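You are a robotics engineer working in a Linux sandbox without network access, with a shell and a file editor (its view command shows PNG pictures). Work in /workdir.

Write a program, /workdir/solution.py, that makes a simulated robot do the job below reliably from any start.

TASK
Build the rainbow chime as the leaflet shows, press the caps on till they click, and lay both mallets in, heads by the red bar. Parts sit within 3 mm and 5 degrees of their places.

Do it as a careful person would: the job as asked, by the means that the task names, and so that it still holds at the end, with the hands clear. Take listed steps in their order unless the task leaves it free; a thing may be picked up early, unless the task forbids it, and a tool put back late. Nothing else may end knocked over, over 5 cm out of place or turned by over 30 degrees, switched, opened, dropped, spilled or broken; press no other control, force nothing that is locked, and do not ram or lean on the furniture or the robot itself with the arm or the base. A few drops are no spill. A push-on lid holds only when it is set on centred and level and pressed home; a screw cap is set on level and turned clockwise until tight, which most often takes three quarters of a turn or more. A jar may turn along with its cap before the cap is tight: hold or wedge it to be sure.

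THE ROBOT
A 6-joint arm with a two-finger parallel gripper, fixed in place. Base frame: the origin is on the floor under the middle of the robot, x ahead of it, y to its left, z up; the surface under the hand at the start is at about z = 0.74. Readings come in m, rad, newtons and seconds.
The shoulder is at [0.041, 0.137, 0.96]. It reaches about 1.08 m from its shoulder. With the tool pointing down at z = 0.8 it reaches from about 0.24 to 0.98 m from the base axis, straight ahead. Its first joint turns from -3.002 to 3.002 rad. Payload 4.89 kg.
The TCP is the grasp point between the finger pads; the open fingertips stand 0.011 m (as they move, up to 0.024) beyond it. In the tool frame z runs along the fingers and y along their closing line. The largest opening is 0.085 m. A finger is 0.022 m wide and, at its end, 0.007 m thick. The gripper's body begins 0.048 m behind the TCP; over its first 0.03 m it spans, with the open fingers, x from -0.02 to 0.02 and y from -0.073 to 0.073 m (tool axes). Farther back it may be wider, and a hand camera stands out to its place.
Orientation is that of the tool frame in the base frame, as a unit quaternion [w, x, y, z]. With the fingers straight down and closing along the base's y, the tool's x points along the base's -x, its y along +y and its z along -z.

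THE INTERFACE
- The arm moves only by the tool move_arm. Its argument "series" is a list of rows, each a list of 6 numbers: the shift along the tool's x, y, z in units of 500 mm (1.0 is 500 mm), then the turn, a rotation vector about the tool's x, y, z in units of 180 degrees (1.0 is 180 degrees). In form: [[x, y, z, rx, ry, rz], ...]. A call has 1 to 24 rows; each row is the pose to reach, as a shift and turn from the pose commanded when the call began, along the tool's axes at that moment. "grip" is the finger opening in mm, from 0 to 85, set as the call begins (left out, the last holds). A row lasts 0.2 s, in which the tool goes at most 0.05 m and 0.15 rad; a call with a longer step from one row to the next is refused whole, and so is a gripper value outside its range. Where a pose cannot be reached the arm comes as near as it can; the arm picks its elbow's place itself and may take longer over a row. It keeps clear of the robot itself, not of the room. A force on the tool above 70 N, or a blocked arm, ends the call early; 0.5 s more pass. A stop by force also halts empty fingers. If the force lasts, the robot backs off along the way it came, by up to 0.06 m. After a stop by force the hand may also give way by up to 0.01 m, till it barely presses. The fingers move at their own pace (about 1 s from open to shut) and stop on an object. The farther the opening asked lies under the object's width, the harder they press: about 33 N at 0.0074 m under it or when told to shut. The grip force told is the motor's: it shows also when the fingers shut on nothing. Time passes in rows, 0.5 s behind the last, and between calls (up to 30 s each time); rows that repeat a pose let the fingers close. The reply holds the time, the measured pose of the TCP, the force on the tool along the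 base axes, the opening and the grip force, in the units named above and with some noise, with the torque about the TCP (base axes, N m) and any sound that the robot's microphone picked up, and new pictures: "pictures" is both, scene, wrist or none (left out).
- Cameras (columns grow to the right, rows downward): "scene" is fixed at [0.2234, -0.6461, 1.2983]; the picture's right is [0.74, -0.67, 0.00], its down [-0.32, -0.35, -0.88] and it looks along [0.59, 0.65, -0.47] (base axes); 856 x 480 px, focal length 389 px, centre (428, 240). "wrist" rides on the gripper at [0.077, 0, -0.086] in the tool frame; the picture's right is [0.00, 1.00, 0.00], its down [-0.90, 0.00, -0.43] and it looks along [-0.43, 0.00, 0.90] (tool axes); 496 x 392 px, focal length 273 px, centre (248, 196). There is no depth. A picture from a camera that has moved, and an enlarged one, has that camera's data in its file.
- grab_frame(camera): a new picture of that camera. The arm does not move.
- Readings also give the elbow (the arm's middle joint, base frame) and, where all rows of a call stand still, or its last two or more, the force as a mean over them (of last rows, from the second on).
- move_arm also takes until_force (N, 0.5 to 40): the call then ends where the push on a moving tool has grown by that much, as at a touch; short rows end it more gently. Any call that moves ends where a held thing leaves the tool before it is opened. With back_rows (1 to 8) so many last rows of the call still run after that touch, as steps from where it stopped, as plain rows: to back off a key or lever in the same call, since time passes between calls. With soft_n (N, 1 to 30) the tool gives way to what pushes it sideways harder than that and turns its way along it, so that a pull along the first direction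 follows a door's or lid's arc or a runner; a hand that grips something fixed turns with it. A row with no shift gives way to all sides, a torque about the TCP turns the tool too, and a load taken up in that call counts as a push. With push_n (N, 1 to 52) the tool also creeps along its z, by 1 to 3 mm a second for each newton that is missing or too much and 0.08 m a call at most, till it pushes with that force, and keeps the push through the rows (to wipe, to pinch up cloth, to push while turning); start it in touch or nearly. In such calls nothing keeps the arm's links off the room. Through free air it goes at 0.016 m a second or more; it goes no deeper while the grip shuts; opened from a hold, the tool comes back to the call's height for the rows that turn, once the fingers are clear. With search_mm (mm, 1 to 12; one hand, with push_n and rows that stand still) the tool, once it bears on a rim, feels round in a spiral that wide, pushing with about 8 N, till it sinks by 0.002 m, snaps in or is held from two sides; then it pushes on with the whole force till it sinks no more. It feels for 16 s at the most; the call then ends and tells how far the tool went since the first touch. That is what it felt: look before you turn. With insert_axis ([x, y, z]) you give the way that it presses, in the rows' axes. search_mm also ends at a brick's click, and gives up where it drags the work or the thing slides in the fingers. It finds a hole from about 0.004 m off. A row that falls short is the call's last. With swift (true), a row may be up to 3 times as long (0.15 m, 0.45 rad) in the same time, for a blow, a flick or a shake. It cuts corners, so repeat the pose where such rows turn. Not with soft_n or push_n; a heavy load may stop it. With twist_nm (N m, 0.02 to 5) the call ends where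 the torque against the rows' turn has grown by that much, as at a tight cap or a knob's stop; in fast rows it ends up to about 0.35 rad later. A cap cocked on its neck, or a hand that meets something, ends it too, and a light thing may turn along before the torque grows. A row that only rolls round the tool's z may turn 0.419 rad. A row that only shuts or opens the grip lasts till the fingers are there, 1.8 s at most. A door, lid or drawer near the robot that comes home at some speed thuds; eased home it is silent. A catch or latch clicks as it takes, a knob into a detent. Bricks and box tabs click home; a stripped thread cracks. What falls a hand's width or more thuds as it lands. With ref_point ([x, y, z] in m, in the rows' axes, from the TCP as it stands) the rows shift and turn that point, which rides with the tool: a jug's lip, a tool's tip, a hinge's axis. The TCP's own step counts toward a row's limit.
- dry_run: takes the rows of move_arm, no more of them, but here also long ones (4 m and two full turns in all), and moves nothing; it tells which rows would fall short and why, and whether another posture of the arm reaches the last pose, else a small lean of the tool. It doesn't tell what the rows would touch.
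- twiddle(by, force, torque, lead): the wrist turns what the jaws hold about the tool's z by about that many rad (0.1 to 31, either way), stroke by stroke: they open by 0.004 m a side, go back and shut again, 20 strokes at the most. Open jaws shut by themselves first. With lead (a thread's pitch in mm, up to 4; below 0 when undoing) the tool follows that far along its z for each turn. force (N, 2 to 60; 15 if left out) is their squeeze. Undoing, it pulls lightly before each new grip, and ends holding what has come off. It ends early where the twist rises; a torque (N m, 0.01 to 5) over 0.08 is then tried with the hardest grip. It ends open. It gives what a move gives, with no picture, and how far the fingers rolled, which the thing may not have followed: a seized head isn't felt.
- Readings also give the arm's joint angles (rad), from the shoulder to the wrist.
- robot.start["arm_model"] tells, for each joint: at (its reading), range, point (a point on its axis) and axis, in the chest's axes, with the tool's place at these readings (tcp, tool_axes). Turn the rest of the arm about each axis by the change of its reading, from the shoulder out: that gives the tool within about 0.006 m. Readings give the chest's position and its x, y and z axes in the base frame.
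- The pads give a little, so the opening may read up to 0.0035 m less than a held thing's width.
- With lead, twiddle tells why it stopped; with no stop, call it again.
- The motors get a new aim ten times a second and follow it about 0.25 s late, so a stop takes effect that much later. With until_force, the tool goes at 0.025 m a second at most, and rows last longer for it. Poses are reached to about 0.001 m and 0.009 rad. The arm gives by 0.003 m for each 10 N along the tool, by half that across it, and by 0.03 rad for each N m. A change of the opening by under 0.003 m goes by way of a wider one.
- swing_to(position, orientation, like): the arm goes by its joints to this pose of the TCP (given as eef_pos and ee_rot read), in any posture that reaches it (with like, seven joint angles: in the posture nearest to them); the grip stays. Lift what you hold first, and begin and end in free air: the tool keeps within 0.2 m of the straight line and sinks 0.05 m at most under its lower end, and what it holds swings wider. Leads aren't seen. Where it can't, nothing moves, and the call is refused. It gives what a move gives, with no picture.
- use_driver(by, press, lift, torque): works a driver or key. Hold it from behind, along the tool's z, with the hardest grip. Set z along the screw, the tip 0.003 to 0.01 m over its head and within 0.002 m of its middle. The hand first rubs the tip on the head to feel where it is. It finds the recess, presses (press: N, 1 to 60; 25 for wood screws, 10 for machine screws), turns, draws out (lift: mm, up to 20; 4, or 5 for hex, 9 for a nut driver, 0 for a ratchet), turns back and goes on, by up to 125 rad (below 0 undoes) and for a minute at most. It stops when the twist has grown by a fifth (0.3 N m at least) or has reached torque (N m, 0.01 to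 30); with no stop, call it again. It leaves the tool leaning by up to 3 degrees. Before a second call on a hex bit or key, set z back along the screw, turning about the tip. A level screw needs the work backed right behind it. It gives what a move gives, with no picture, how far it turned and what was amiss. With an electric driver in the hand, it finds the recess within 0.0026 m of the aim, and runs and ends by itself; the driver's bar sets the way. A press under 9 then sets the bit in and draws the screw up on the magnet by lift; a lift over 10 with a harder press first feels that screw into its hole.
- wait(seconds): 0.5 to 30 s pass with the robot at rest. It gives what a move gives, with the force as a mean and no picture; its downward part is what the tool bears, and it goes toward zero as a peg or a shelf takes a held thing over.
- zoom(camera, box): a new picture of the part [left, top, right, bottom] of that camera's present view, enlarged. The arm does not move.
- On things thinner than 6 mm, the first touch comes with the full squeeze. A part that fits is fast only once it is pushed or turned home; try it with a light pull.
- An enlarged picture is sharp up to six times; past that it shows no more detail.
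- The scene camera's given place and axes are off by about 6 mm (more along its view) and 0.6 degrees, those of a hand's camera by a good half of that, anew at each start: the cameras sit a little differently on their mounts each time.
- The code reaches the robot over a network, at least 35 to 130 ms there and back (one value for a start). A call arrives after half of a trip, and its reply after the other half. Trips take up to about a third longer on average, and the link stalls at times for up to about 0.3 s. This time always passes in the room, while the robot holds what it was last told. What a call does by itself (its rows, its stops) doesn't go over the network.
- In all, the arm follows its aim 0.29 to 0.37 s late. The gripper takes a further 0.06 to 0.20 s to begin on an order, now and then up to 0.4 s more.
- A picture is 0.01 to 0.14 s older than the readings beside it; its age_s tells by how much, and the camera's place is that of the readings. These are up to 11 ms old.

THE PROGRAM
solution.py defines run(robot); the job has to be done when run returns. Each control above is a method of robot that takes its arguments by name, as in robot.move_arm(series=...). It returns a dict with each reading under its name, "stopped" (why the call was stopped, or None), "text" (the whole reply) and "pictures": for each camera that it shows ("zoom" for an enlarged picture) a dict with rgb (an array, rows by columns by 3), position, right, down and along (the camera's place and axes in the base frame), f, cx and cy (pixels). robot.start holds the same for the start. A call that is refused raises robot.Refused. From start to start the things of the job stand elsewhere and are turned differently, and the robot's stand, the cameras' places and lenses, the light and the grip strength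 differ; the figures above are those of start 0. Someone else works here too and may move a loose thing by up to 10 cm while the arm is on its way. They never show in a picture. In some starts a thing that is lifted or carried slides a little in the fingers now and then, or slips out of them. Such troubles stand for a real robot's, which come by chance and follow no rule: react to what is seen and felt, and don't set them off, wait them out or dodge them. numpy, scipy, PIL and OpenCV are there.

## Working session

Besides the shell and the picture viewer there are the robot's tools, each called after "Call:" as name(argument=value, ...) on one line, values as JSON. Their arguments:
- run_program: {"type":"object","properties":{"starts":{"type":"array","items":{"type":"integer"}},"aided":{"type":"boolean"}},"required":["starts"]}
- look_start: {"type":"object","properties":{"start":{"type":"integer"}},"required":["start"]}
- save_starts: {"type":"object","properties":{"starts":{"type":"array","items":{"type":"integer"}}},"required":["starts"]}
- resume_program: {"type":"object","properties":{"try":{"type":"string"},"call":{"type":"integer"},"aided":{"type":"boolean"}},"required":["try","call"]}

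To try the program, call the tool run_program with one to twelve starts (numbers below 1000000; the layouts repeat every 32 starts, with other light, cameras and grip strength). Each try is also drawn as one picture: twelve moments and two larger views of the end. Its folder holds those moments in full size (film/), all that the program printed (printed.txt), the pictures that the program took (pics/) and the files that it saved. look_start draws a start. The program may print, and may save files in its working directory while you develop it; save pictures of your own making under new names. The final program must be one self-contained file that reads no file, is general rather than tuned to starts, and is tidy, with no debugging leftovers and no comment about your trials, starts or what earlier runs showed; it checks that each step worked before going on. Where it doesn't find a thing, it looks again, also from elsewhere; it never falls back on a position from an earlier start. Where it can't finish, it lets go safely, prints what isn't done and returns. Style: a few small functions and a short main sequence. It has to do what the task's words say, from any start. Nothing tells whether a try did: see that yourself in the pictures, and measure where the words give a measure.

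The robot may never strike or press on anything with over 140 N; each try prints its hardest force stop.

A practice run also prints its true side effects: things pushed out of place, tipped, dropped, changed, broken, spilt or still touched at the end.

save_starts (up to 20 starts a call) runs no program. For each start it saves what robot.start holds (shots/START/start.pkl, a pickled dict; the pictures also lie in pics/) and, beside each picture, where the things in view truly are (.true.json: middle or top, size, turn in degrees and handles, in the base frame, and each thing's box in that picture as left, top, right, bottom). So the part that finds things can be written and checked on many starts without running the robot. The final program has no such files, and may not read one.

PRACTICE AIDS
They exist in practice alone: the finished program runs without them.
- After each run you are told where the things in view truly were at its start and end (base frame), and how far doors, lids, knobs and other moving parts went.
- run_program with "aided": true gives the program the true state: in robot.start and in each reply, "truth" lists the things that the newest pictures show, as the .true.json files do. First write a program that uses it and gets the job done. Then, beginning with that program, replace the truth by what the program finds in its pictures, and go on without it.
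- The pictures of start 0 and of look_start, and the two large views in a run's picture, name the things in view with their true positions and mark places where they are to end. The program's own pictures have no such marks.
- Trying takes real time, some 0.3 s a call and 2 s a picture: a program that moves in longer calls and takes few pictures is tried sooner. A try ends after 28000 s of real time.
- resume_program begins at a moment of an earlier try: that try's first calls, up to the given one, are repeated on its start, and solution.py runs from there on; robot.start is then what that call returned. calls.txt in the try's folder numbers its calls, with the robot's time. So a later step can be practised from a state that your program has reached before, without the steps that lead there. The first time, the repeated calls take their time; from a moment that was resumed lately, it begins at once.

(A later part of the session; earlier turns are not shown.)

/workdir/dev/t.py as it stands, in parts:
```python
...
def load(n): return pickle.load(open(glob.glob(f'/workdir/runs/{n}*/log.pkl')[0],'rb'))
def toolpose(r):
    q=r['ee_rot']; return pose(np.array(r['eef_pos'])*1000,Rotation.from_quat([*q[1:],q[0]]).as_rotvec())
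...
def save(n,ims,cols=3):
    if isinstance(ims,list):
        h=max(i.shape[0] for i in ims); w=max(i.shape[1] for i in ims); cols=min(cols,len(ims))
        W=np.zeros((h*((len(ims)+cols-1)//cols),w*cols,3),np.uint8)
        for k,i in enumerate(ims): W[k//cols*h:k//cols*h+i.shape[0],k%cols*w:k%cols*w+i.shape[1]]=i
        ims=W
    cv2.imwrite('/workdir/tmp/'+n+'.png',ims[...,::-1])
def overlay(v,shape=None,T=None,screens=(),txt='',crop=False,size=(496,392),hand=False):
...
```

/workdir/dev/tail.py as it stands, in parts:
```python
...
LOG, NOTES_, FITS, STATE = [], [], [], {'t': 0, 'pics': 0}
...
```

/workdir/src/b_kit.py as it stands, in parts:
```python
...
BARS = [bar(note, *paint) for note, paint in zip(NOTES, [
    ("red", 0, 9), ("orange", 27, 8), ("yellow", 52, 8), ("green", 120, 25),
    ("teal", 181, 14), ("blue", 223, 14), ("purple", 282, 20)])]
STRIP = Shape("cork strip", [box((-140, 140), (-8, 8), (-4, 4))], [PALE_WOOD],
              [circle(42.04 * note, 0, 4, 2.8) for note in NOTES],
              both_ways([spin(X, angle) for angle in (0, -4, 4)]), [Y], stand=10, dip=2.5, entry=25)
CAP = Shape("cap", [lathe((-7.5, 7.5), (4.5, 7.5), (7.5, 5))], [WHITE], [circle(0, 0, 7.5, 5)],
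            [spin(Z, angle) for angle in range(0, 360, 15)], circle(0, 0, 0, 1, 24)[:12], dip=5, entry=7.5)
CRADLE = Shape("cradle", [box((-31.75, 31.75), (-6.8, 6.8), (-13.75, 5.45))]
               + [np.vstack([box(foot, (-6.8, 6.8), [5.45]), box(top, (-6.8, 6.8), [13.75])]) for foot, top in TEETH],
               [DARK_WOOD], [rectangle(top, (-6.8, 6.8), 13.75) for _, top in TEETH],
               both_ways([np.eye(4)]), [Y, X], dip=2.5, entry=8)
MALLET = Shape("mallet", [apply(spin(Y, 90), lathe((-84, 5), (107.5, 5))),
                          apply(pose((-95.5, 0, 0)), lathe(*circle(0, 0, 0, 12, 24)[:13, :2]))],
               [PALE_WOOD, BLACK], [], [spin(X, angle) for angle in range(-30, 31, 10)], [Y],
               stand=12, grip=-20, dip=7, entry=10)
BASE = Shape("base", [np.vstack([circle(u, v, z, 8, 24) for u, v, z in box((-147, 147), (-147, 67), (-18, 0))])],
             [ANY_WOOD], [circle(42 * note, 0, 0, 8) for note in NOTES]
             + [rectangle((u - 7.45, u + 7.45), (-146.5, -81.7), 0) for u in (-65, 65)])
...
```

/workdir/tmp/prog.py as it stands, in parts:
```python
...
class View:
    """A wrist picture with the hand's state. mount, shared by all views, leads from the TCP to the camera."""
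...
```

```bash
cd /workdir && cut -c1-230 runs/008_start0/notes.txt
```

```text
  25.7 c20 p10 base [799.2 160.6 759.9  -0.   -0.2 -98. ] [0.82, 0.59]
  25.7 c20 p10 leaflet 4 [978.9 -17.4 741.9   0.    0.  -85.7]
  29.6 c22 p11 calib (0, 0, 0) [799.2 161.1 759.6  -0.   -0.2 -98. ] 0.81
  31.4 c24 p12 calib (0, 22, 0) [798.1 160.9 759.5   0.   -0.2 -98. ] 0.8
  34.1 c26 p13 calib (-55, 10, -14) [796.3 162.  758.7  -0.2  -0.2 -98.1] 0.8
  36.8 c28 p14 calib (-100, 0, 12) [796.8 164.2 760.6  -0.1  -0.1 -98. ] 0.83
  39.8 c30 p15 calib (-40, -8, 14) [798.  162.1 760.6  -0.1  -0.3 -98. ] 0.83
  43.2 c32 p16 calib (40, -8, -14) [801.3 161.7 759.4   0.2  -0.1 -98. ] 0.82
  46.1 c34 p17 calib (100, 0, -12) [802.3 164.4 759.7   0.2   0.1 -98. ] 0.83
  48.8 c36 p18 calib (55, 10, 14) [800.5 162.  760.5   0.1  -0.1 -98. ] 0.81
  48.8 c36 p18 mount [ 1.98 -0.41  2.51] [0.49 2.57 2.36] base [799.1 163.8 757.4  -0.   -0.  -98.1] median px 0.17638143472727247
  48.8 c36 p18 leaflet 4 [978.9 -14.2 739.4   0.    0.  -85.7]
  48.8 c36 p18 spot cork strip [(0.87, 722.0, -58.0), (0.83, 716.0, -104.0), (0.46, 540.0, 146.0), (0.44, 574.0, 134.0), (0.27, 740.0, 24.0), (0.27, 766.0, 318.0), (0.25, 868.0, 168.0), (0.2, 260.0, 438.0), (0.13, 242.0, 342.0), (
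  57.0 c38 p19 spot cork strip [(0.83, 722.0, -58.0), (0.81, 718.0, -104.0), (0.22, 716.0, 26.0), (0.2, 726.0, -82.0), (0.15, 718.0, 40.0)]
  57.0 c39 p20 inspect cork strip [ 716.9 -105.2  753.4   -0.8   -0.1  175.3] 0.78
  57.0 c39 p20 plan cork strip [ 716.9 -105.5  774.6    0.8   -0.    -4.7] 0.0 16.0
  61.6 c42 p21 pregrasp [-0.02 -0.49  0.98] 0.78 [ 0.28 -0.47  1.2  -0.45 -0.21 -0.04] 0.76
  68.8 c47 p21 gripped 16.0 32.5 [-0.08 -0.12  0.6 ]
  70.4 c49 p22 hold [-0.17  0.01 -0.09] [-0.23  0.13  0.84] [0.76] 0.76 16.0
  75.2 c52 p23 base check [ 0.06 -0.08 -0.01  0.   -0.    0.01] 0.83
  76.7 c54 p24 hold [ 0.31 -0.03  0.09] [ 0.05 -0.03 -0.69] [0.75] 0.75 16.0
  83.6 c59 p24 entry [ 0.6   0.52  0.02  0.15 -0.15 -0.  ]
  90.5 c61 p24 sunk [-0.82 -0.39  1.28] [-0.1  0.1  0.3] 
  93.2 c64 p25 seated [ 0.33 -0.42  1.24  0.1  -0.17  0.01] 0.76
  97.9 c67 p26 spot cork strip [(0.82, 722.0, -58.0), (0.25, 726.0, 26.0), (0.15, 716.0, 42.0), (0.09, 838.0, 58.0)]
  97.9 c68 p27 inspect cork strip [721.  -58.7 753.4  -0.    0.  175.2] 0.77
  97.9 c68 p27 plan cork strip [721.1 -57.  774.5  -4.    0.   -4.8] 0.3 16.0
 102.8 c71 p28 pregrasp [-0.05 -0.28 -0.11] 0.78 [-0.05 -0.22 -0.37 -0.6   0.29  0.05] 0.77
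 110.2 c76 p28 gripped 16.4 32.6 [ 0.12 -0.18 -0.12]
 111.7 c78 p29 hold [ 3.91  0.2  -0.25] [ 0.44  0.05 -0.57] [0.76, 0.76] 0.76 16.4
 116.6 c81 p30 base check [-0.22 -0.12  0.02 -0.   -0.    0.05] 0.79
 118.1 c83 p31 hold [ 0.11 -0.12 -0.  ] [ 0.03 -0.04 -0.48] [0.71] 0.71 16.4
 124.7 c88 p31 entry [ 0.51 -0.03 -0.3  -0.19 -0.23 -0.31]
 132.1 c90 p31 sunk [0.18 0.59 0.9 ] [ 0.3 -0.2  1.3] 
 135.4 c93 p32 seated [-0.49 -0.06  0.98  0.14 -0.09 -0.18] 0.78
 135.4 c93 p32 spot red bar [(0.73, 804.0, 462.0), (0.09, 824.0, 456.0), (0.09, 768.0, 384.0)]
 141.0 c96 p33 spot red bar [(0.85, 804.0, 462.0), (0.1, 762.0, 544.0), (0.09, 786.0, 456.0), (0.09, 846.0, 382.0)]
 141.0 c97 p34 inspect red bar [803.8 462.6 752.6  -0.1  -0.2  92.9] 0.66
 141.0 c97 p34 plan red bar [805.3 462.7 773.8   3.9   0.   92.9] 1.1 25.0
 147.1 c100 p35 pregrasp [-0.01  0.41  0.89] 0.78 [ 0.03  0.27  0.87 -2.81  0.54 -0.08] 0.66
 154.3 c105 p35 gripped 24.9 32.3 [-0.19 -0.61  0.19]
 155.8 c107 p36 hold [-3.53  0.03 -0.18] [-0.09 -0.12  0.73] [0.72, 0.72] 0.72 24.9
 161.1 c110 p37 base check [ 0.57  0.51  0.08 -0.    0.   -0.18] 0.79
 162.7 c112 p38 hold [-0.23 -0.56 -0.05] [0.06 0.11 0.33] [0.72] 0.72 24.9
 169.3 c117 p38 entry [ 0.41  0.05  0.63 -0.08  0.13 -0.15]
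 174.9 c118 p38 sunk [ 0.09  0.81 -0.82] [-0.4 -0.1  0.5] 
 177.7 c121 p39 seated [ 0.49  0.5  -0.79  0.26  0.16  0.1 ] 0.7
 177.7 c121 p39 spot orange bar [(0.76, 654.0, 456.0), (0.35, 650.0, -52.0), (0.34, 646.0, -98.0), (0.34, 792.0, -64.0), (0.33, 788.0, -110.0), (0.28, 724.0, -58.0), (0.27, 720.0, -104.0), (0.22, 848.0, 64.0), (0.2, 788.0, 20.0), 
 182.1 c123 p40 spot orange bar [(0.86, 654.0, 456.0), (0.09, 694.0, 382.0), (0.09, 636.0, 460.0), (0.08, 674.0, 464.0)]
 182.1 c124 p41 inspect orange bar [653.8 455.2 752.5   0.1   0.1  92.8] 0.75
 182.1 c124 p41 plan orange bar [655.4 456.1 772.7   4.1   6.   93.2] 0.4 25.0
 187.4 c127 p42 pregrasp [0.27 0.29 1.32] 0.75 [ 0.24  0.25  1.04 -0.73  0.16  0.03] 0.67
 197.0 c134 p42 gripped 24.9 32.3 [ 0.75 -1.09  0.42]
 198.5 c136 p43 hold [ 0.1  -0.17 -0.32] [-0.42 -0.2  -0.18] [0.74, 0.75] 0.75 24.9
 203.8 c139 p44 base check [-0.34  0.05  0.08 -0.    0.    0.01] 0.81
 205.3 c141 p45 hold [-0.46 -0.7  -0.02] [-0.01  0.06  0.32] [0.74, 0.75] 0.75 24.9
 211.9 c146 p45 entry [ 0.4  -0.35 -0.27 -0.17  0.28  0.03]
 217.3 c147 p45 sunk [-0.01 -0.71 -0.51] [-0.3  1.1 -0.5] 
 220.0 c150 p46 seated [ 0.24 -0.53 -0.52  0.34 -0.4   0.1 ] 0.8
 220.0 c150 p46 spot yellow bar [(0.46, 900.0, 466.0), (0.1, 924.0, 400.0), (0.08, 942.0, 412.0)]
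 224.2 c152 p47 spot yellow bar [(0.85, 904.0, 468.0), (0.1, 922.0, 474.0), (0.1, 946.0, 412.0), (0.1, 938.0, 534.0), (0.09, 940.0, 514.0), (0.09, 886.0, 470.0), (0.08, 866.0, 502.0)]
 224.2 c153 p48 inspect yellow bar [903.6 467.2 752.8   1.8   0.2  92.7] 0.8
 224.2 c153 p48 plan yellow bar [902.9 463.7 774.5  -2.4 -24.   93.7] 2.1 25.0
 229.8 c156 p49 pregrasp [0.54 0.42 0.32] 0.69 [ 0.06  0.49  0.7   0.71  0.21 -0.04] 0.66
 236.9 c161 p49 gripped 24.9 32.9 [ 0.25 -0.1   0.5 ]
 238.4 c163 p50 hold [ 1.51 -0.78 -1.07] [-0.76  0.2   0.92] [0.68, 0.67] 0.68 24.9
 243.8 c166 p51 base check [ 0.44  0.1   0.03 -0.   -0.   -0.04] 0.75
 245.3 c168 p52 hold [ 0.99 -0.02 -0.41] [ 0.15 -0.   -0.28] [0.76] 0.76 24.9
 252.0 c173 p52 entry [-0.4   0.52 -0.25  0.04  0.23  0.08]
 257.5 c174 p52 sunk [-0.15  0.28 -0.22] [0.9 1.  0.4] 
 260.2 c177 p53 seated [-1.08  0.22  0.28 -0.33  0.26  0.3 ] 0.82
 260.2 c177 p53 spot green bar [(0.83, 704.0, 458.0), (0.12, 686.0, 392.0), (0.08, 722.0, 454.0), (0.08, 664.0, 392.0), (0.08, 744.0, 392.0)]
 264.6 c179 p54 spot green bar [(0.88, 704.0, 458.0), (0.09, 686.0, 458.0), (0.09, 720.0, 522.0), (0.09, 722.0, 462.0), (0.08, 740.0, 508.0), (0.08, 754.0, 410.0), (0.08, 674.0, 476.0), (0.08, 668.0, 508.0)]
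 264.6 c180 p55 inspect green bar [703.8 457.4 752.5  -0.2  -0.2  92.8] 0.65
 264.6 c180 p55 plan green bar [703.7 457.4 771.7  -0.2   0.   92.8] 0.0 25.0
 270.5 c183 p56 pregrasp [0.37 0.29 1.09] 0.66 [ 0.25 -0.1   0.91 -8.61  1.06  0.08] 0.56
 278.9 c189 p56 gripped 26.2 33.0 [-0.21  0.09  0.27]
 280.4 c192 p58 wide hold 0.52 0.6
 280.4 c192 p58 hold [-5.17 -1.46 -0.17] [-1.34 -0.06  2.04] [0.52] 0.6 26.2
 287.2 c195 p59 base check [-0.42 -0.58 -0.08  0.    0.01  0.13] 0.73
 288.7 c197 p60 hold [-1.5  -0.41  0.15] [-0.29 -0.09  0.09] [0.66, 0.71] 0.71 26.2
 295.4 c202 p60 entry [ 0.76  0.13  0.43  0.22 -0.02 -0.04]
 300.4 c203 p60 sunk [ 0.75 -0.31 -0.32] [ 4.4 -1.5 -0.4] 
 303.7 c206 p61 seated [ 0.3   0.09 -0.88  0.25  0.2   0.01] 0.76
 303.7 c206 p61 spot teal bar [(0.85, 604.0, 454.0), (0.13, 626.0, 394.0), (0.11, 568.0, 398.0), (0.1, 564.0, 494.0), (0.1, 572.0, 468.0), (0.1, 586.0, 454.0), (0.09, 646.0, 404.0), (0.09, 622.0, 462.0), (0.08, 632.0, 418.0), (0.0
 308.4 c208 p62 spot teal bar [(0.91, 604.0, 454.0), (0.11, 622.0, 462.0), (0.1, 580.0, 424.0), (0.1, 640.0, 502.0), (0.1, 560.0, 502.0), (0.09, 634.0, 476.0), (0.09, 644.0, 406.0), (0.09, 586.0, 450.0)]
 308.4 c209 p63 inspect teal bar [603.7 453.2 751.9  -0.2  -0.3  92.9] 0.65
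 308.4 c209 p63 plan teal bar [603.6 453.2 771.1  -0.2  -0.   92.9] 0.0 25.0
 314.4 c212 p64 pregrasp [1.16 0.31 0.72] 0.68 [ 0.06 -0.06  0.7  -5.05  0.6  -0.07] 0.56
 323.1 c218 p64 gripped 25.3 32.6 [ 0.05  0.2  -0.15]
 324.6 c220 p65 hold [-4.21 -0.31 -0.06] [-0.01 -0.11 -0.73] [0.66] 0.66 25.3
 329.9 c223 p66 base check [ 0.16  0.15 -0.1   0.01  0.    0.05] 0.72
 331.4 c225 p67 hold [-0.69 -0.75 -0.14] [-0.26  0.16  0.43] [0.74, 0.74] 0.74 25.3
 335.8 c228 p67 entry [-0.08 -0.33 -0.28  0.    0.13  0.02]
 341.0 c229 p67 sunk [-0.35 -0.01 -0.79] [ 0.3 -0.8  1. ] 
 343.7 c232 p68 seated [ 0.3   0.18 -1.07 -0.26  0.14  0.06] 0.74
 343.7 c232 p68 spot blue bar [(0.77, 854.0, 466.0), (0.11, 876.0, 410.0), (0.1, 886.0, 514.0), (0.1, 868.0, 520.0), (0.09, 882.0, 430.0), (0.09, 820.0, 416.0), (0.09, 828.0, 498.0), (0.09, 814.0, 512.0), (0.09, 832.0, 522.0), (0.
 350.4 c235 p69 spot blue bar [(0.91, 854.0, 466.0), (0.15, 874.0, 412.0), (0.11, 872.0, 472.0), (0.11, 838.0, 410.0), (0.1, 890.0, 514.0), (0.1, 870.0, 522.0), (0.1, 896.0, 422.0), (0.1, 826.0, 436.0), (0.1, 836.0, 458.0), (0.09,
 350.4 c236 p70 inspect blue bar [853.8 464.8 752.6   1.4  -0.3  93. ] 0.7
 350.4 c236 p70 plan blue bar [852.7 464.  772.8  -2.6  -6.   93.3] 0.4 25.0
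 356.8 c239 p71 pregrasp [0.13 0.49 0.95] 0.64 [ 0.06  0.48  1.06 -0.06  0.94 -0.21] 0.63
 364.3 c244 p71 gripped 25.1 33.0 [-0.03  0.05  0.08]
 365.8 c246 p72 hold [ 1.23 -1.08 -0.27] [-0.31  0.21  0.91] [0.65, 0.65] 0.65 25.1
 371.2 c249 p73 base check [-0.41 -0.21 -0.03  0.    0.    0.03] 0.71
 372.8 c251 p74 hold [-0.38  0.12  0.03] [ 0.17  0.05 -0.55] [0.72, 0.73] 0.73 25.1
 376.2 c253 p74 entry [ 0.51 -0.12  0.05  0.05 -0.24 -0.19]
 381.5 c254 p74 sunk [-0.62 -0.06 -0.09] [-0.2  0.7  1. ] 
 384.4 c257 p75 seated [ 0.87 -0.66 -0.06 -0.36  1.44 -0.02] 0.66
 384.4 c257 p75 spot purple bar [(0.84, 754.0, 460.0), (0.12, 736.0, 406.0), (0.12, 770.0, 514.0), (0.09, 736.0, 454.0), (0.09, 726.0, 422.0), (0.09, 772.0, 454.0)]
 390.3 c259 p76 spot purple bar [(0.89, 754.0, 460.0), (0.13, 770.0, 512.0), (0.11, 736.0, 408.0), (0.1, 772.0, 456.0), (0.09, 728.0, 434.0), (0.09, 736.0, 454.0), (0.09, 788.0, 422.0), (0.09, 784.0, 440.0), (0.08, 714.0, 502.0)]
 390.3 c260 p77 inspect purple bar [753.4 460.2 752.4   0.    0.   92.8] 0.73
 390.3 c260 p77 plan purple bar [753.4 460.2 771.7   0.    0.   92.8] 0.0 25.0
 395.5 c263 p78 pregrasp [0.24 0.09 1.16] 0.68 [ 0.12  0.14  0.7   0.27 -0.07  0.05] 0.6
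 401.4 c267 p78 gripped 24.8 32.6 [ 0.75  0.2  -0.03]
 403.0 c269 p79 hold [ 0.09 -0.02 -0.1 ] [-0.07  0.05  0.35] [0.67] 0.67 24.8
 408.3 c272 p80 base check [ 0.11  0.   -0.04  0.    0.    0.11] 0.78
 409.8 c274 p81 hold [ 0.17 -0.24  0.  ] [ 0.04  0.03 -0.1 ] [0.72] 0.72 24.8
 414.2 c277 p81 entry [-0.33 -0.05  0.54 -0.12 -0.25 -0.09]
 419.6 c278 p81 sunk [ 0.71 -0.19 -0.55] [-1.3 -0.2 -1. ] 
 422.9 c281 p82 seated [0.59 0.17 0.04 0.08 0.05 0.04] 0.75
 422.9 c281 p82 spot cap [(0.39, 818.0, -160.0), (0.38, 744.0, -204.0), (0.37, 722.0, -304.0), (0.37, 848.0, -324.0), (0.36, 654.0, -170.0), (0.36, 886.0, -148.0), (0.36, 878.0, -192.0), (0.32, 804.0, -88.0), (0.29, 630.0, 480.0),
 427.8 c283 p83 spot cap [(0.45, 654.0, -170.0)]
 427.8 c284 p84 inspect cap [ 653.5 -168.5  747.    -0.5   -0.9    0.6] 0.74
 427.8 c284 p84 plan cap [ 653.4 -168.5  765.7    0.     0.   -29.4] 0.0 14.967883848579055
 432.0 c287 p85 pregrasp [ 0.58 -0.18 -0.63] 0.7 [ 0.06  0.09  0.27 -0.18  0.44 -1.06] 0.57
 438.3 c291 p85 gripped 14.5 32.8 [-0.48  0.27  0.17]
 439.8 c294 p87 wide hold 0.6 0.58
 439.8 c294 p87 hold [-0.11 -0.18 -0.  ] [-1.13 -0.02  1.05] [0.6] 0.6 14.5
 446.1 c297 p88 base check [ 0.38  0.12  0.04 -0.    0.   -0.23] 0.66
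 447.6 c299 p89 hold [-0.45  0.46 -0.03] [-0.09  0.02  0.19] [0.74] 0.74 14.5
 452.0 c302 p89 entry [ 0.14  0.32  0.4   0.07 -0.02  0.3 ]
 455.8 c303 p89 sunk [1.02 0.9  0.2 ] [0.6 0.2 1. ] 
 458.4 c304 p89 pressed [ 1.12  0.6  -1.1 ] [0.3 0.8 0.5] snap
 461.2 c307 p90 seated [-0.44 -0.01  0.36  1.31  0.21 -0.25] 0.67
 464.9 c309 p91 spot cap [(0.43, 744.0, -204.0)]
 464.9 c310 p92 inspect cap [ 743.2 -203.1  747.4   -0.3   -0.9    1.4] 0.76
 464.9 c310 p92 plan cap [ 743.2 -203.2  766.1    0.2   -0.   -28.6] 0.0 14.967883848579055
 468.7 c313 p93 pregrasp [ 0.74  0.   -0.81] 0.69 [ 0.55  0.11 -0.45 -0.32  0.06 -2.88] 0.43
 475.0 c317 p93 gripped 15.0 32.9 [-0.01  0.71 -0.34]
 476.6 c320 p95 wide hold 0.6 0.61
 476.6 c320 p95 hold [-0.23  0.27 -0.04] [-0.36 -0.01  0.48] [0.6] 0.6 15.0
 482.4 c323 p96 base check [ 0.09  0.21  0.03 -0.    0.   -0.01] 0.56
 483.9 c325 p97 hold [ 0.01  0.26 -0.01] [-0.05 -0.02  0.07] [0.69] 0.69 15.0
 487.2 c327 p97 entry [-0.02  0.31  0.37 -0.25 -0.26 -0.18]
 490.8 c328 p97 sunk [1.08 0.81 0.03] [0.  0.3 0.6] 
 493.6 c329 p97 pressed [ 0.78  0.51 -0.97] [0.  1.6 0.5] snap
 496.9 c332 p98 seated [-0.64 -0.13  0.    1.12  0.17 -0.25] 0.72
 500.8 c334 p99 spot cap [(0.42, 722.0, -302.0)]
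 500.8 c335 p100 inspect cap [ 721.6 -301.7  747.2   -0.6   -0.9   -0.3] 0.74
 500.8 c335 p100 plan cap [ 721.6 -301.7  765.9   -0.     0.   -30.4] 0.0 14.967883848579055
 505.3 c338 p101 pregrasp [ 0.67 -0.56 -0.77] 0.67 [-0.19  0.06  0.9   0.16  0.04 -0.9 ] 0.63
 515.3 c345 p101 gripped 14.5 32.6 [ 0.28  0.06 -0.57]
 516.8 c348 p103 wide hold 0.57 0.56
 516.8 c348 p103 hold [ 0.02 -0.54 -0.  ] [-1.58  0.04  1.97] [0.57] 0.57 14.5
 524.0 c351 p104 base check [ 0.04 -0.38  0.01 -0.   -0.    0.14] 0.62
 525.5 c353 p105 hold [0.24 0.17 0.02] [-0.11 -0.04  0.16] [0.72] 0.72 14.5
 530.1 c356 p105 entry [-0.46 -0.31 -0.37 -0.21  0.49 -0.21]
 533.7 c357 p105 sunk [ 0.6   0.05 -0.04] [2.2 1.4 1.2] 
 536.2 c358 p105 pressed [ 0.9   0.35 -1.24] [ 5.5  0.8 -0.1] snap
 539.5 c361 p106 seated [-0.32  0.05  0.05  1.03  0.12 -0.46] 0.71
 543.3 c363 p107 spot cap [(0.41, 816.0, -160.0), (0.28, 798.0, -122.0), (0.13, 774.0, -116.0)]
 543.3 c364 p108 inspect cap [ 816.6 -159.7  747.2   -0.2   -0.9    0. ] 0.76
 543.3 c364 p108 plan cap [ 816.6 -159.7  765.9    0.    -0.   -15. ] 0.0 14.967883848579053
 547.8 c367 p109 pregrasp [ 0.51 -0.34 -0.67] 0.7 [-0.08 -0.11  0.37 -0.43 -0.02 -0.66] 0.61
 553.0 c370 p109 gripped 14.4 33.0 [ 0.11 -0.7   0.08]
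 554.5 c373 p111 wide hold 0.59 0.55
 554.5 c373 p111 hold [-0.05 -0.26  0.01] [-1.34  0.01  1.49] [0.59] 0.59 14.4
 559.8 c376 p112 base check [-0.25 -0.27  0.09 -0.    0.   -0.02] 0.74
 561.3 c378 p113 hold [ 0.07  0.29 -0.03] [-0.1  -0.    0.11] [0.71] 0.71 14.4
 563.4 c379 p113 entry [ 0.7   0.09  0.36 -0.39 -0.03 -0.16]
 566.3 c380 p113 sunk [0.58 0.41 3.85] [ 2.4 -0.3 -1.9] 
 570.0 c381 p113 pressed [ 0.88  0.31 -1.35] [ 5.8  0.  -1.4] snap
 573.8 c384 p114 seated [-0.1   0.04 -0.25  1.11  0.24 -0.45] 0.75
 576.6 c386 p115 spot cap [(0.44, 884.0, -150.0), (0.3, 876.0, -194.0)]
 576.6 c387 p116 inspect cap [ 883.6 -149.   746.8   -0.4   -0.9    3.1] 0.77
 576.6 c387 p116 plan cap [ 883.6 -149.   765.5    0.1   -0.   -26.9] 0.0 14.967883848579055
 580.7 c390 p117 pregrasp [ 0.47 -0.31 -0.4 ] 0.68 [-0.12  0.06  0.72 -0.03 -0.14 -0.82] 0.66
 588.3 c395 p117 gripped 14.7 32.8 [ 0.1   0.25 -0.26]
 589.8 c398 p119 wide hold 0.57 0.59
 589.8 c398 p119 hold [ 0.07 -0.08 -0.02] [-1.14  0.03  1.49] [0.57] 0.57 14.7
 595.7 c401 p120 base check [-0.25 -0.45 -0.01 -0.    0.   -0.05] 0.66
 597.4 c403 p121 hold [0.38 0.23 0.05] [ 0.01 -0.02  0.  ] [0.71] 0.71 14.7
 600.6 c405 p121 entry [-0.07 -0.27 -0.11 -0.1  -0.23 -0.03]
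 603.3 c406 p121 sunk [ 0.63 -0.97  3.61] [ 3.1  2.1 -1. ] 
 607.0 c407 p121 pressed [ 0.93 -0.47 -1.29] [ 5.1  1.1 -0.1] snap
 609.9 c410 p122 seated [ 0.18  0.31  0.03  1.08 -0.01  0.87] 0.73
 613.4 c412 p123 spot cap [(0.43, 876.0, -192.0)]
 613.4 c413 p124 inspect cap [ 876.6 -192.1  747.3   -0.4   -0.8   -0.5] 0.77
 613.4 c413 p124 plan cap [ 876.7 -192.1  766.    -0.2   -0.   -15.5] 0.0 14.967883848579053
 618.2 c416 p125 pregrasp [ 0.85 -0.17 -1.06] 0.67 [-0.1   0.1   0.52  0.31  0.21 -1.48] 0.63
 624.7 c420 p125 gripped 14.8 33.0 [ 0.16  0.43 -0.65]
 626.3 c423 p127 wide hold 0.59 0.55
 626.3 c423 p127 hold [-0.   -0.63  0.01] [-1.34  0.06  1.57] [0.59] 0.59 14.8
 631.5 c426 p128 base check [ 0.11 -0.01  0.01 -0.   -0.    0.06] 0.68
 632.9 c428 p129 hold [ 0.39  0.15 -0.  ] [-0.02 -0.04  0.03] [0.68] 0.68 14.8
 636.2 c430 p129 entry [ 0.28  0.35  0.64 -0.01 -0.09  0.15]
 639.9 c431 p129 sunk [ 1.06  0.1  -0.13] [0.1 0.4 0.8] 
 642.0 c432 p129 pressed [ 0.96 -0.3  -1.43] [ 0.4 -0.3 -0.1] snap
 644.7 c435 p130 seated [ 0.3  -0.12 -0.05  1.03 -0.09  0.28] 0.75
 648.0 c437 p131 spot cap [(0.45, 846.0, -322.0)]
 648.0 c438 p132 inspect cap [ 845.9 -322.1  747.4   -0.5   -0.7    0.3] 0.76
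 648.0 c438 p132 plan cap [ 845.9 -322.1  766.1   -0.     0.   -29.7] 0.0 14.967883848579055
 651.8 c441 p133 pregrasp [ 0.61 -0.79 -1.26] 0.66 [-0.11 -0.04  0.43 -0.31  0.01 -2.18] 0.51
 657.0 c444 p133 gripped 14.8 32.9 [-0.61  0.41 -0.15]
 658.5 c447 p135 wide hold 0.54 0.51
 658.5 c447 p135 hold [0.2  0.03 0.05] [-0.39  0.02  0.13] [0.54] 0.54 14.8
 664.0 c450 p136 base check [-0.09 -0.42  0.02 -0.   -0.   -0.04] 0.75
 665.5 c452 p137 hold [0.37 0.34 0.01] [-0.01  0.    0.03] [0.68] 0.68 14.8
 667.6 c453 p137 entry [ 0.2  -0.49  0.41  0.23 -0.05 -0.09]
 671.2 c454 p137 sunk [ 0.93  0.25 -0.51] [ 1.8 -1.9  5.7] 
 673.5 c455 p137 pressed [ 1.03 -0.15 -1.61] [ 0.5  0.  17.7] snap
 676.8 c458 p138 seated [ 0.2   0.09 -0.36  1.19 -0.03  0.65] 0.75
 676.8 c458 p138 spot cradle [(0.83, 630.0, -288.0), (0.66, 922.0, -260.0), (0.36, 1010.0, 252.0), (0.3, 228.0, 520.0), (0.18, 860.0, 282.0), (0.16, 366.0, -146.0), (0.16, 440.0, -346.0), (0.15, 782.0, 290.0), (0.15, 760.0, 58.0),
 681.5 c460 p139 spot cradle [(0.96, 630.0, -288.0), (0.14, 664.0, -276.0), (0.13, 618.0, -322.0), (0.12, 604.0, -286.0), (0.12, 626.0, -272.0), (0.12, 640.0, -298.0), (0.09, 628.0, -258.0), (0.09, 662.0, -290.0), (0.09, 608.0, -3
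 681.5 c461 p140 inspect cradle [ 629.4 -288.6  754.2   -0.     0.1   43.3] 0.62
 681.5 c461 p140 plan cradle [ 629.4 -288.5  775.4   -0.     0.    43.3] 0.0 13.6
 686.8 c464 p141 pregrasp [-0.04 -0.52 -0.99] 0.66 [ 0.47 -0.42 -1.86  0.42 -0.74  0.14] 0.54
 695.1 c469 p141 gripped 14.1 32.3 [ 0.32 -0.19  0.17]
 696.6 c472 p143 wide hold 0.64 0.66
 696.6 c472 p143 hold [ 0.57  0.24 -0.14] [ 0.08  0.05 -0.72] [0.64] 0.64 14.1
 702.0 c475 p144 base check [-0.19  1.36 -0.09  0.01 -0.   -0.1 ] 0.76
 705.1 c478 p146 wide hold 0.64 0.63
 705.1 c478 p146 hold [-0.78  1.15 -0.03] [ 0.55  0.24 -1.32] [0.64] 0.64 14.1
 712.9 c482 p146 entry [ 0.21  0.55  0.07 -0.22  0.22  0.05]
 716.3 c483 p146 sunk [-0.63  0.08  1.13] [0.3 1.  0.9] 
 719.6 c486 p147 seated [-1.69  0.18  1.97  1.67  0.19 -0.19] 0.52
 724.9 c489 p148 spot cradle [(0.88, 924.0, -260.0), (0.17, 958.0, -248.0), (0.15, 922.0, -242.0), (0.14, 914.0, -292.0), (0.14, 904.0, -258.0), (0.13, 932.0, -272.0), (0.1, 928.0, -228.0), (0.09, 890.0, -260.0), (0.09, 928.0, -28
 724.9 c490 p149 inspect cradle [ 924.3 -261.3  751.3   -0.5   -2.2   45.6] 0.53
 724.9 c490 p149 plan cradle [ 924.2 -261.1  772.6   -0.5    0.    45.6] 0.0 13.6
 730.0 c493 p150 pregrasp [0.02 0.88 1.58] 0.65 [-0.24  0.71  1.89 -0.42  2.23 -0.82] 0.48
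 736.0 c496 p150 gripped 14.2 32.5 [-0.08 -0.41  0.83]
 737.6 c499 p152 wide hold 0.63 0.69
 737.6 c499 p152 hold [ 0.69 -0.96 -0.22] [-0.4   0.16  0.47] [0.63] 0.69 14.2
 742.5 c502 p153 base check [-0.02  1.08 -0.01  0.    0.    0.05] 0.7
 745.6 c505 p155 wide hold 0.59 0.61
 745.6 c505 p155 hold [-0.28  1.61  0.19] [ 0.34 -0.08 -1.24] [0.59] 0.59 14.2
 752.6 c508 p155 entry [ 0.64 -0.01  0.43 -0.08  0.09  0.11]
 754.7 c509 p155 sunk [-1.35 -0.32  6.79] [-0.2  0.3 -0.4] 
 758.7 c513 p156 base check [ 0.06  0.28 -0.01  0.    0.   -0.01] 0.72
 761.8 c516 p158 wide hold 0.61 0.66
 761.8 c516 p158 hold [-0.81  0.38 -0.02] [ 0.47  0.18 -0.59] [0.61] 0.61 14.2
 766.8 c519 p158 entry [ 0.76  0.01 -0.28 -0.   -0.06  0.09]
 768.7 c520 p158 sunk [-0.05 -0.68  8.49] [ 0.4 -0.6  0.1] 
 772.7 c524 p159 base check [-0.01  0.43 -0.01  0.    0.    0.  ] 0.7
 775.9 c527 p161 wide hold 0.58 0.65
 775.9 c527 p161 hold [ 0.26 -1.7  -0.03] [-0.03 -0.11  0.43] [0.58] 0.65 14.2
 782.5 c530 p161 entry [-0.28  0.58 -0.22  0.16  0.08  0.07]
 784.2 c531 p161 sunk [ 0.87 -0.27  8.8 ] [-0.1 -0.5  1.2] 
 788.3 c535 p162 base check [ 0.12 -0.86 -0.01 -0.    0.   -0.01] 0.71
 791.4 c538 p164 wide hold 0.6 0.64
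 791.4 c538 p164 hold [ 0.14  0.46 -0.03] [-0.29 -0.02  0.31] [0.6] 0.6 14.2
 797.3 c540 p164 entry [-0.27  0.11 -0.1   0.15  0.1   0.02]
 799.2 c541 p164 sunk [-0.12 -0.53  7.19] [-0.4 -0.5  0.3] 
 803.3 c545 p165 base check [ 0.    0.56 -0.01 -0.    0.   -0.  ] 0.69
 806.4 c548 p167 wide hold 0.63 0.65
 806.4 c548 p167 hold [-0.86  1.07  0.03] [ 0.2   0.18 -0.58] [0.63] 0.63 14.2
 810.1 c550 p167 entry [ 0.05 -0.31  0.14  0.13 -0.04 -0.4 ]
 811.8 c551 p167 sunk [1.7  0.2  8.66] [0.4 0.3 1. ] 
 816.0 c555 p168 base check [-0.12 -0.01 -0.   -0.   -0.   -0.01] 0.7
 819.1 c558 p170 wide hold 0.63 0.64
 819.1 c558 p170 hold [ 0.48 -0.03  0.02] [-0.03 -0.09  0.  ] [0.63] 0.63 14.2
 825.7 c561 p170 entry [-0.73 -0.06 -0.38 -0.09 -0.01  0.07]
 827.6 c562 p170 sunk [-0.38  0.44  8.46] [-0.5  0.2  1.1] 
 829.2 c563 p170 TROUBLE cradle 14.200000000000001 [679.1 115.  804.   -0.3   1.4  -8.3]
 832.3 c566 p171 end cpu 74
```

View /workdir/runs/008_start2/film.png

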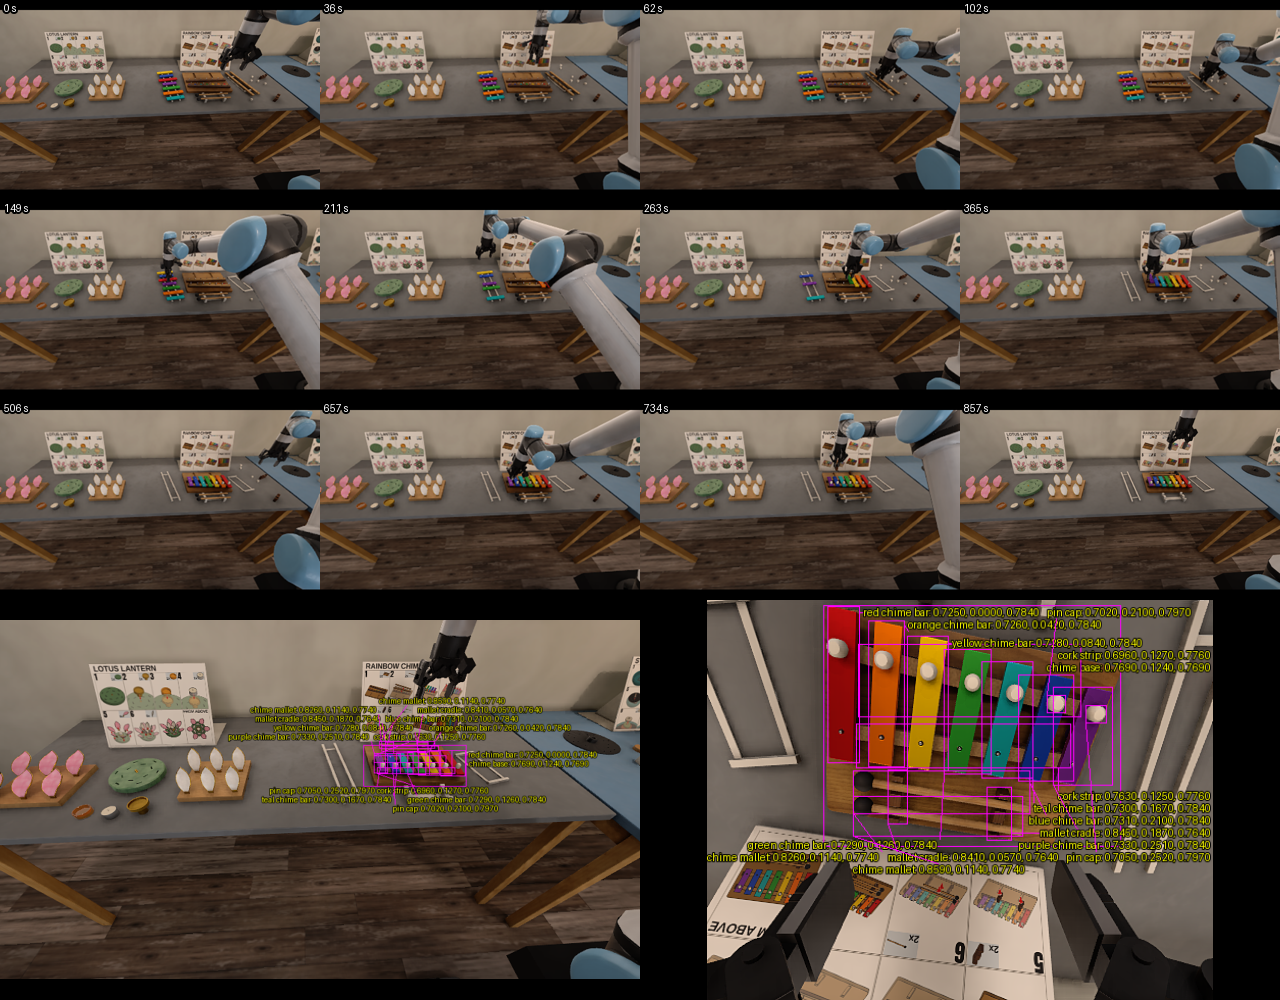

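```bash
cd /workdir && cat >> dev/t.py <<'EOF'
def newlog(n):
    """returns LOG, FITS, views (by picture id)"""
    L,F=load(n); V=[]
    for i,r in enumerate(L):
        if 'eef_pos' in r: last=r
        for k,p in r['pictures'].items(): V.append((i,p,last))
    class Lazy:
        def __len__(s): return len(V)
        def __call__(s,i,mount=None):
            c,p,last=V[i]; p=dict(p); p['rgb']=cv2.imdecode(p['rgb'],1)
            v=View(p,toolpose(last),last['width']*1000,F[-1]['mount'] if mount is None else mount); v.id=i; v.call=c; return v
    return L,F,Lazy()
SH={s.name:s for s in BARS+[STRIP,CAP,CRADLE,MALLET,BASE]}
def fitpic(f,V,**k):
    v=V(f['views'][-1],f['mount'])
    return overlay(v,SH[f['shape']],f['out'][0],f['screens'],txt=f"p{v.id} {f['by']} {f['out'][1]:.2f}",**k)
EOF
for s in 1 2 4; do echo == $s; awk '/spot cradle/{f=1} f' runs/008_start$s/notes.txt | grep -v -e 'spot' -e 'wide hold' -e entry | cut -c1-150 | head -34; done; grep -h -e TROUBLE -e STOP -e HEARD -e ' base \[' -e leaflet runs/008_start[124]/notes.txt | cut -c1-200
```

```text
== 1
 678.6 c461 p137 inspect cradle [ 745.6 -460.9  754.2   -1.1    0.1  136.7] 0.62
 678.6 c461 p137 plan cradle [ 745.2 -461.3  775.4    1.1    0.   -43.3] 0.0 13.6
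 682.3 c464 p138 pregrasp [-0.27 -0.03 -0.46] 0.61 [-0.54 -0.1  -1.15  0.6   0.68  0.02] 0.57
 689.5 c468 p138 gripped 14.0 21.3 [-0.08  0.37 -0.27]
 691.1 c470 p139 hold [ 0.38 -0.06 -0.15] [ 0.06 -0.18  0.56] [0.67] 0.67 14.0
 696.5 c473 p140 base check [ 0.14  3.57 -0.01  0.   -0.    0.05] 0.77
 699.6 c476 p142 hold [-0.23  0.43 -0.  ] [ 0.3   0.07 -0.77] [0.65] 0.65 14.0
 708.8 c482 p142 sunk [-0.03  0.02  8.2 ] [ 0.7 -0.1  0.3] 
 712.9 c486 p143 base check [-0.14 -0.25 -0.   -0.   -0.    0.05] 0.78
 716.0 c488 p144 hold [ 0.52 -0.21  0.01] [-0.02 -0.09 -0.04] [0.66] 0.66 14.0
 722.8 c492 p144 sunk [ 1.41 -0.3   8.04] [ 0.4 -0.1 -0.2] 
 726.9 c496 p145 base check [ 0.09 -0.35 -0.01  0.   -0.   -0.05] 0.77
 730.0 c498 p146 hold [-0.57 -0.7   0.17] [-0.08  0.11  0.04] [0.66] 0.66 14.0
 738.6 c504 p146 sunk [-0.67 -0.11  8.13] [ 0.1 -0.3  0.5] 
 742.8 c508 p147 base check [ 0.25 -0.07  0.04 -0.   -0.   -0.02] 0.78
 745.9 c511 p149 hold [-0.32 -0.28 -0.01] [ 0.18  0.03 -0.35] [0.64] 0.64 14.0
 751.3 c514 p149 sunk [-1.01 -0.4   7.14] [-4.3  0.3  1.7] 
 755.4 c518 p150 base check [-0.45  0.34 -0.02  0.   -0.    0.11] 0.75
 758.5 c520 p151 hold [ 0.28 -0.21 -0.04] [-0.05 -0.05  0.06] [0.66] 0.66 14.0
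 762.4 c522 p151 sunk [0.16 0.01 8.41] [-0.1  0.  -0.7] 
 766.6 c526 p152 base check [ 0.34 -0.62 -0.02  0.   -0.   -0.09] 0.77
 769.7 c529 p154 hold [-0.13 -0.49  0.07] [-0.02  0.03 -0.03] [0.63] 0.63 14.0
 777.5 c534 p154 sunk [-1.19  0.18  7.07] [-0.4  0.4  0.2] 
 779.1 c535 p154 TROUBLE cradle 14.0 [691.   87.6 805.    0.    1.3   3.6]
 782.2 c538 p155 end cpu 51
== 2
 676.4 c469 p152 inspect cradle [ 573.1 -274.3  753.6   -0.2    0.8  128.9] 0.58
 676.4 c469 p152 plan cradle [ 573.  -274.4  774.8    0.2    0.   -51.1] 0.0 13.6
 680.4 c472 p153 pregrasp [ 1.57 -0.31  2.21] 0.58 [ 0.01 -0.52 -0.16 -2.08 -0.51  0.17] 0.51
 688.3 c477 p153 gripped 13.9 22.9 [ 0.04  0.3  -0.77]
 689.8 c479 p154 hold [ 0.91 -0.31 -0.18] [-0.56  0.09  0.28] [0.68] 0.68 13.9
 694.6 c482 p155 base check [-0.71  1.87  0.03 -0.   -0.    0.06] 0.86
 697.7 c484 p156 hold [ 0.   -0.71 -0.21] [ 0.33  0.09 -0.89] [0.68] 0.68 13.9
 707.7 c490 p156 sunk [ 0.37 -0.08  1.  ] [-0.5 -0.2  1.3] 
 711.0 c493 p157 seated [ 0.47 -0.19  0.55 -0.36 -0.3  -0.14] 0.46
 715.3 c497 p159 inspect cradle [ 806.5 -347.5  754.4    0.3   -0.1  112.1] 0.63
 715.3 c497 p159 plan cradle [ 806.6 -347.4  775.6   -0.3    0.   -67.9] 0.0 13.6
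 719.6 c500 p160 pregrasp [-0.01 -0.01 -0.48] 0.64 [ 0.04 -0.   -0.12 -0.07  0.12 -0.1 ] 0.59
 727.5 c505 p160 gripped 14.1 23.0 [ 0.56  0.31 -0.24]
 729.0 c507 p161 hold [-0.93 -1.   -0.19] [-0.49  0.26  1.03] [0.69] 0.69 14.1
 734.0 c510 p162 base check [-0.24 -0.28  0.03 -0.   -0.    0.04] 0.83
 737.1 c513 p164 hold [ 0.59  1.82 -0.01] [ 0.02 -0.01 -0.29] [0.63] 0.63 14.1
 749.6 c519 p164 sunk [0.32 0.16 0.36] [ 1.3 -0.2 -0.5] 
 752.4 c522 p165 seated [ 1.14 -0.35  1.09 -0.33 -0.94  0.01] 0.52
 762.9 c526 p167 inspect mallet [579.6 134.8 763.9  -0.    1.1 -88.3] 0.77
 762.9 c526 p167 plan mallet [577.4 154.7 780.9  -4.   -0.   91.7] 0.1 10.0
 770.1 c529 p168 pregrasp [ 1.2  -0.13  0.1 ] 0.86 [-0.71 -0.12  0.36  0.55 -1.05 -0.27] 0.79
 776.7 c533 p168 gripped 9.3 22.8 [0.22 0.49 0.19]
 778.2 c535 p169 hold [ 0.09 -0.3  -0.29] [0.78 0.6  0.29] [0.86, 0.86] 0.86 9.3
 786.0 c539 p170 base check [-0.7   0.1   0.03 -0.    0.   -0.04] 0.67
 788.5 c542 p172 hold [4.03 0.63 0.03] [ 0.21  0.   -0.89] [0.59, 0.59] 0.59 9.3
 800.4 c548 p172 sunk [-0.09  0.17  0.53] [0.2 1.1 0.5] 
 803.6 c551 p173 seated [ 0.57 -0.26  0.17 -0.03  0.53  0.12] 0.81
 808.7 c555 p175 inspect mallet [616.  135.9 764.3   0.    0.8 -88.2] 0.8
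 808.7 c555 p175 plan mallet [618.6 156.8 784.1   8.    5.9  92.6] 1.2 10.0
 819.7 c558 p176 pregrasp [ 1.16 -0.29 -0.75] 0.83 [-0.24 -0.11  0.38 -0.74 -0.69 -0.16] 0.72
 825.1 c561 p176 gripped 10.2 23.1 [-0.24 -0.03  0.18]
 826.7 c563 p177 hold [-7.96  0.36 -0.92] [-0.34 -0.39  1.35] [0.84, 0.83] 0.84 10.2
 834.6 c567 p178 base check [-0.16 -0.25  0.02 -0.    0.    0.01] 0.6
 837.1 c570 p180 hold [ 0.26  0.55 -0.05] [ 0.02  0.12 -0.84] [0.64] 0.64 10.2
== 4
 663.4 c445 p136 inspect cradle [ 505.7 -271.9  753.6    0.4    1.4  109.6] 0.67
 663.4 c445 p136 plan cradle [ 505.8 -271.8  774.8   -0.4   -0.   -70.4] 0.0 13.6
 668.1 c448 p137 pregrasp [ 0.42 -0.06  0.05] 0.67 [-0.05 -0.1  -0.66  0.04 -1.21  0.17] 0.59
 675.1 c452 p137 gripped 14.1 24.6 [-0.31 -0.13 -0.46]
 676.7 c454 p138 hold [-0.63 -0.38 -0.19] [ 0.31 -0.09 -0.1 ] [0.68] 0.68 14.1
 681.6 c457 p139 base check [ 0.32  3.46 -0.04  0.   -0.    0.01] 0.77
 684.8 c460 p141 hold [0.14 0.83 0.13] [ 0.15  0.14 -0.61] [0.6] 0.6 14.1
 692.2 c463 p141 sunk [ 0.08 -0.3   8.12] [-0.2 -0.7  0.6] 
 696.3 c467 p142 base check [-0.22 -0.16 -0.11  0.01 -0.   -0.01] 0.76
 699.4 c470 p144 hold [0.01 0.52 0.1 ] [ 0.13 -0.02 -0.47] [0.65] 0.65 14.1
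 705.3 c472 p144 sunk [-0.47  0.18  8.01] [ 0.  -0.5  0.8] 
 709.4 c476 p145 base check [ 0.08  0.43  0.    0.   -0.    0.02] 0.77
 712.5 c478 p146 hold [-0.13 -0.22 -0.28] [ 0.07  0.05 -0.08] [0.66] 0.66 14.1
 718.0 c481 p146 sunk [0.56 0.21 8.29] [-0.6  0.1 -0.3] 
 722.1 c485 p147 base check [-0.11 -0.39 -0.05  0.   -0.    0.02] 0.77
 725.2 c487 p148 hold [0.13 0.03 0.08] [ 0.01 -0.02  0.02] [0.68] 0.68 14.1
 732.8 c492 p148 sunk [-0.82 -0.67  7.72] [-0.5 -0.3  0.5] 
 736.9 c496 p149 base check [ 0.47 -0.07 -0.01  0.   -0.   -0.08] 0.77
 740.0 c499 p151 hold [ 0.05 -0.04  0.04] [-0.03 -0.02  0.03] [0.64] 0.64 14.1
 746.5 c503 p151 sunk [-0.06 -0.48  8.21] [ 0.5 -0.1  0.6] 
 750.6 c507 p152 base check [-0.11 -0.14  0.03 -0.   -0.    0.07] 0.77
 753.7 c509 p153 hold [-0.17 -0.45 -0.05] [-0.06  0.05 -0.07] [0.67] 0.67 14.1
 761.6 c514 p153 sunk [-0.05  0.26  8.45] [0.4 0.  1.2] 
 763.2 c515 p153 TROUBLE cradle 14.1 [697.9 169.6 804.3  -0.8   1.    8.6]
 766.3 c518 p154 end cpu 57
  25.1 c20 p10 base [806.3  29.1 758.8   0.1  -0.1 -86.1] [0.87, 0.63]
  25.1 c20 p10 leaflet 3 [984.2 -60.9 740.8   0.    0.  -85.7]
  48.2 c36 p18 mount [1.78 0.38 1.45] [ 2.4  -1.2   3.68] base [806.4  30.9 757.5   0.   -0.  -86.3] median px 0.15416457896461586
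  48.2 c36 p18 leaflet 4 [983.7 -59.1 739.5   0.    0.  -85.7]
 634.1 c428 p126 TROUBLE cap 26.3 [ 855.3 -415.8  801.1   -0.1    0.1  -29.5]
 779.1 c535 p154 TROUBLE cradle 14.0 [691.   87.6 805.    0.    1.3   3.6]
  25.6 c20 p10 base [733.1 124.6 763.7  -0.4  -0.2  88.3] [0.87, 0.63]
  25.6 c20 p10 leaflet 4 [957.6  70.6 745.7   0.    0.  -90. ]
  47.8 c36 p18 mount [ 2.56 -3.9   4.19] [ 6.4  -0.89 -3.8 ] base [729.1 125.5 758.   -0.   -0.   88.5] median px 0.15410597535312553
  47.8 c36 p18 leaflet 4 [952.9  71.5 740.    0.    0.  -90. ]
  25.3 c20 p10 base [761.3  94.9 761.2  -0.1  -0.3 -80.5] [0.87, 0.63]
  25.3 c20 p10 leaflet 4 [950.5 146.9 743.2   0.    0.  -90. ]
  48.5 c36 p18 mount [ 1.34 -1.66  3.43] [-0.31  6.87 -1.09] base [760.8  98.5 757.7  -0.    0.  -80.3] median px 0.18097242380943518
  48.5 c36 p18 leaflet 4 [950.6 152.5 739.7   0.    0.  -90. ]
  80.1 c54 p25 base [817.8 123.7 757.7  -0.   -0.1 -81.2] [0.65, 0.87]
 763.2 c515 p153 TROUBLE cradle 14.1 [697.9 169.6 804.3  -0.8   1.    8.6]
```

```bash
cd /workdir && cat > dev/u1.py <<'EOF'
from t import *
L,F,V=newlog(sys.argv[1])
ids=[int(a) for a in sys.argv[2:]]
ims=[]
for i in ids:
    fs=[f for f in F if f['views'][-1]==i]
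    if fs: ims.append(fitpic(max(fs,key=lambda f:f['out'][1]),V,crop=os.environ.get('CROP','1')=='1'))
    else: ims.append(overlay(V(i),txt=f'p{i}'))
save('m',ims,3)
EOF
python dev/u1.py 008_start0 143 144 145 146 147 152 153 154 155
```

```text
(no output)
```

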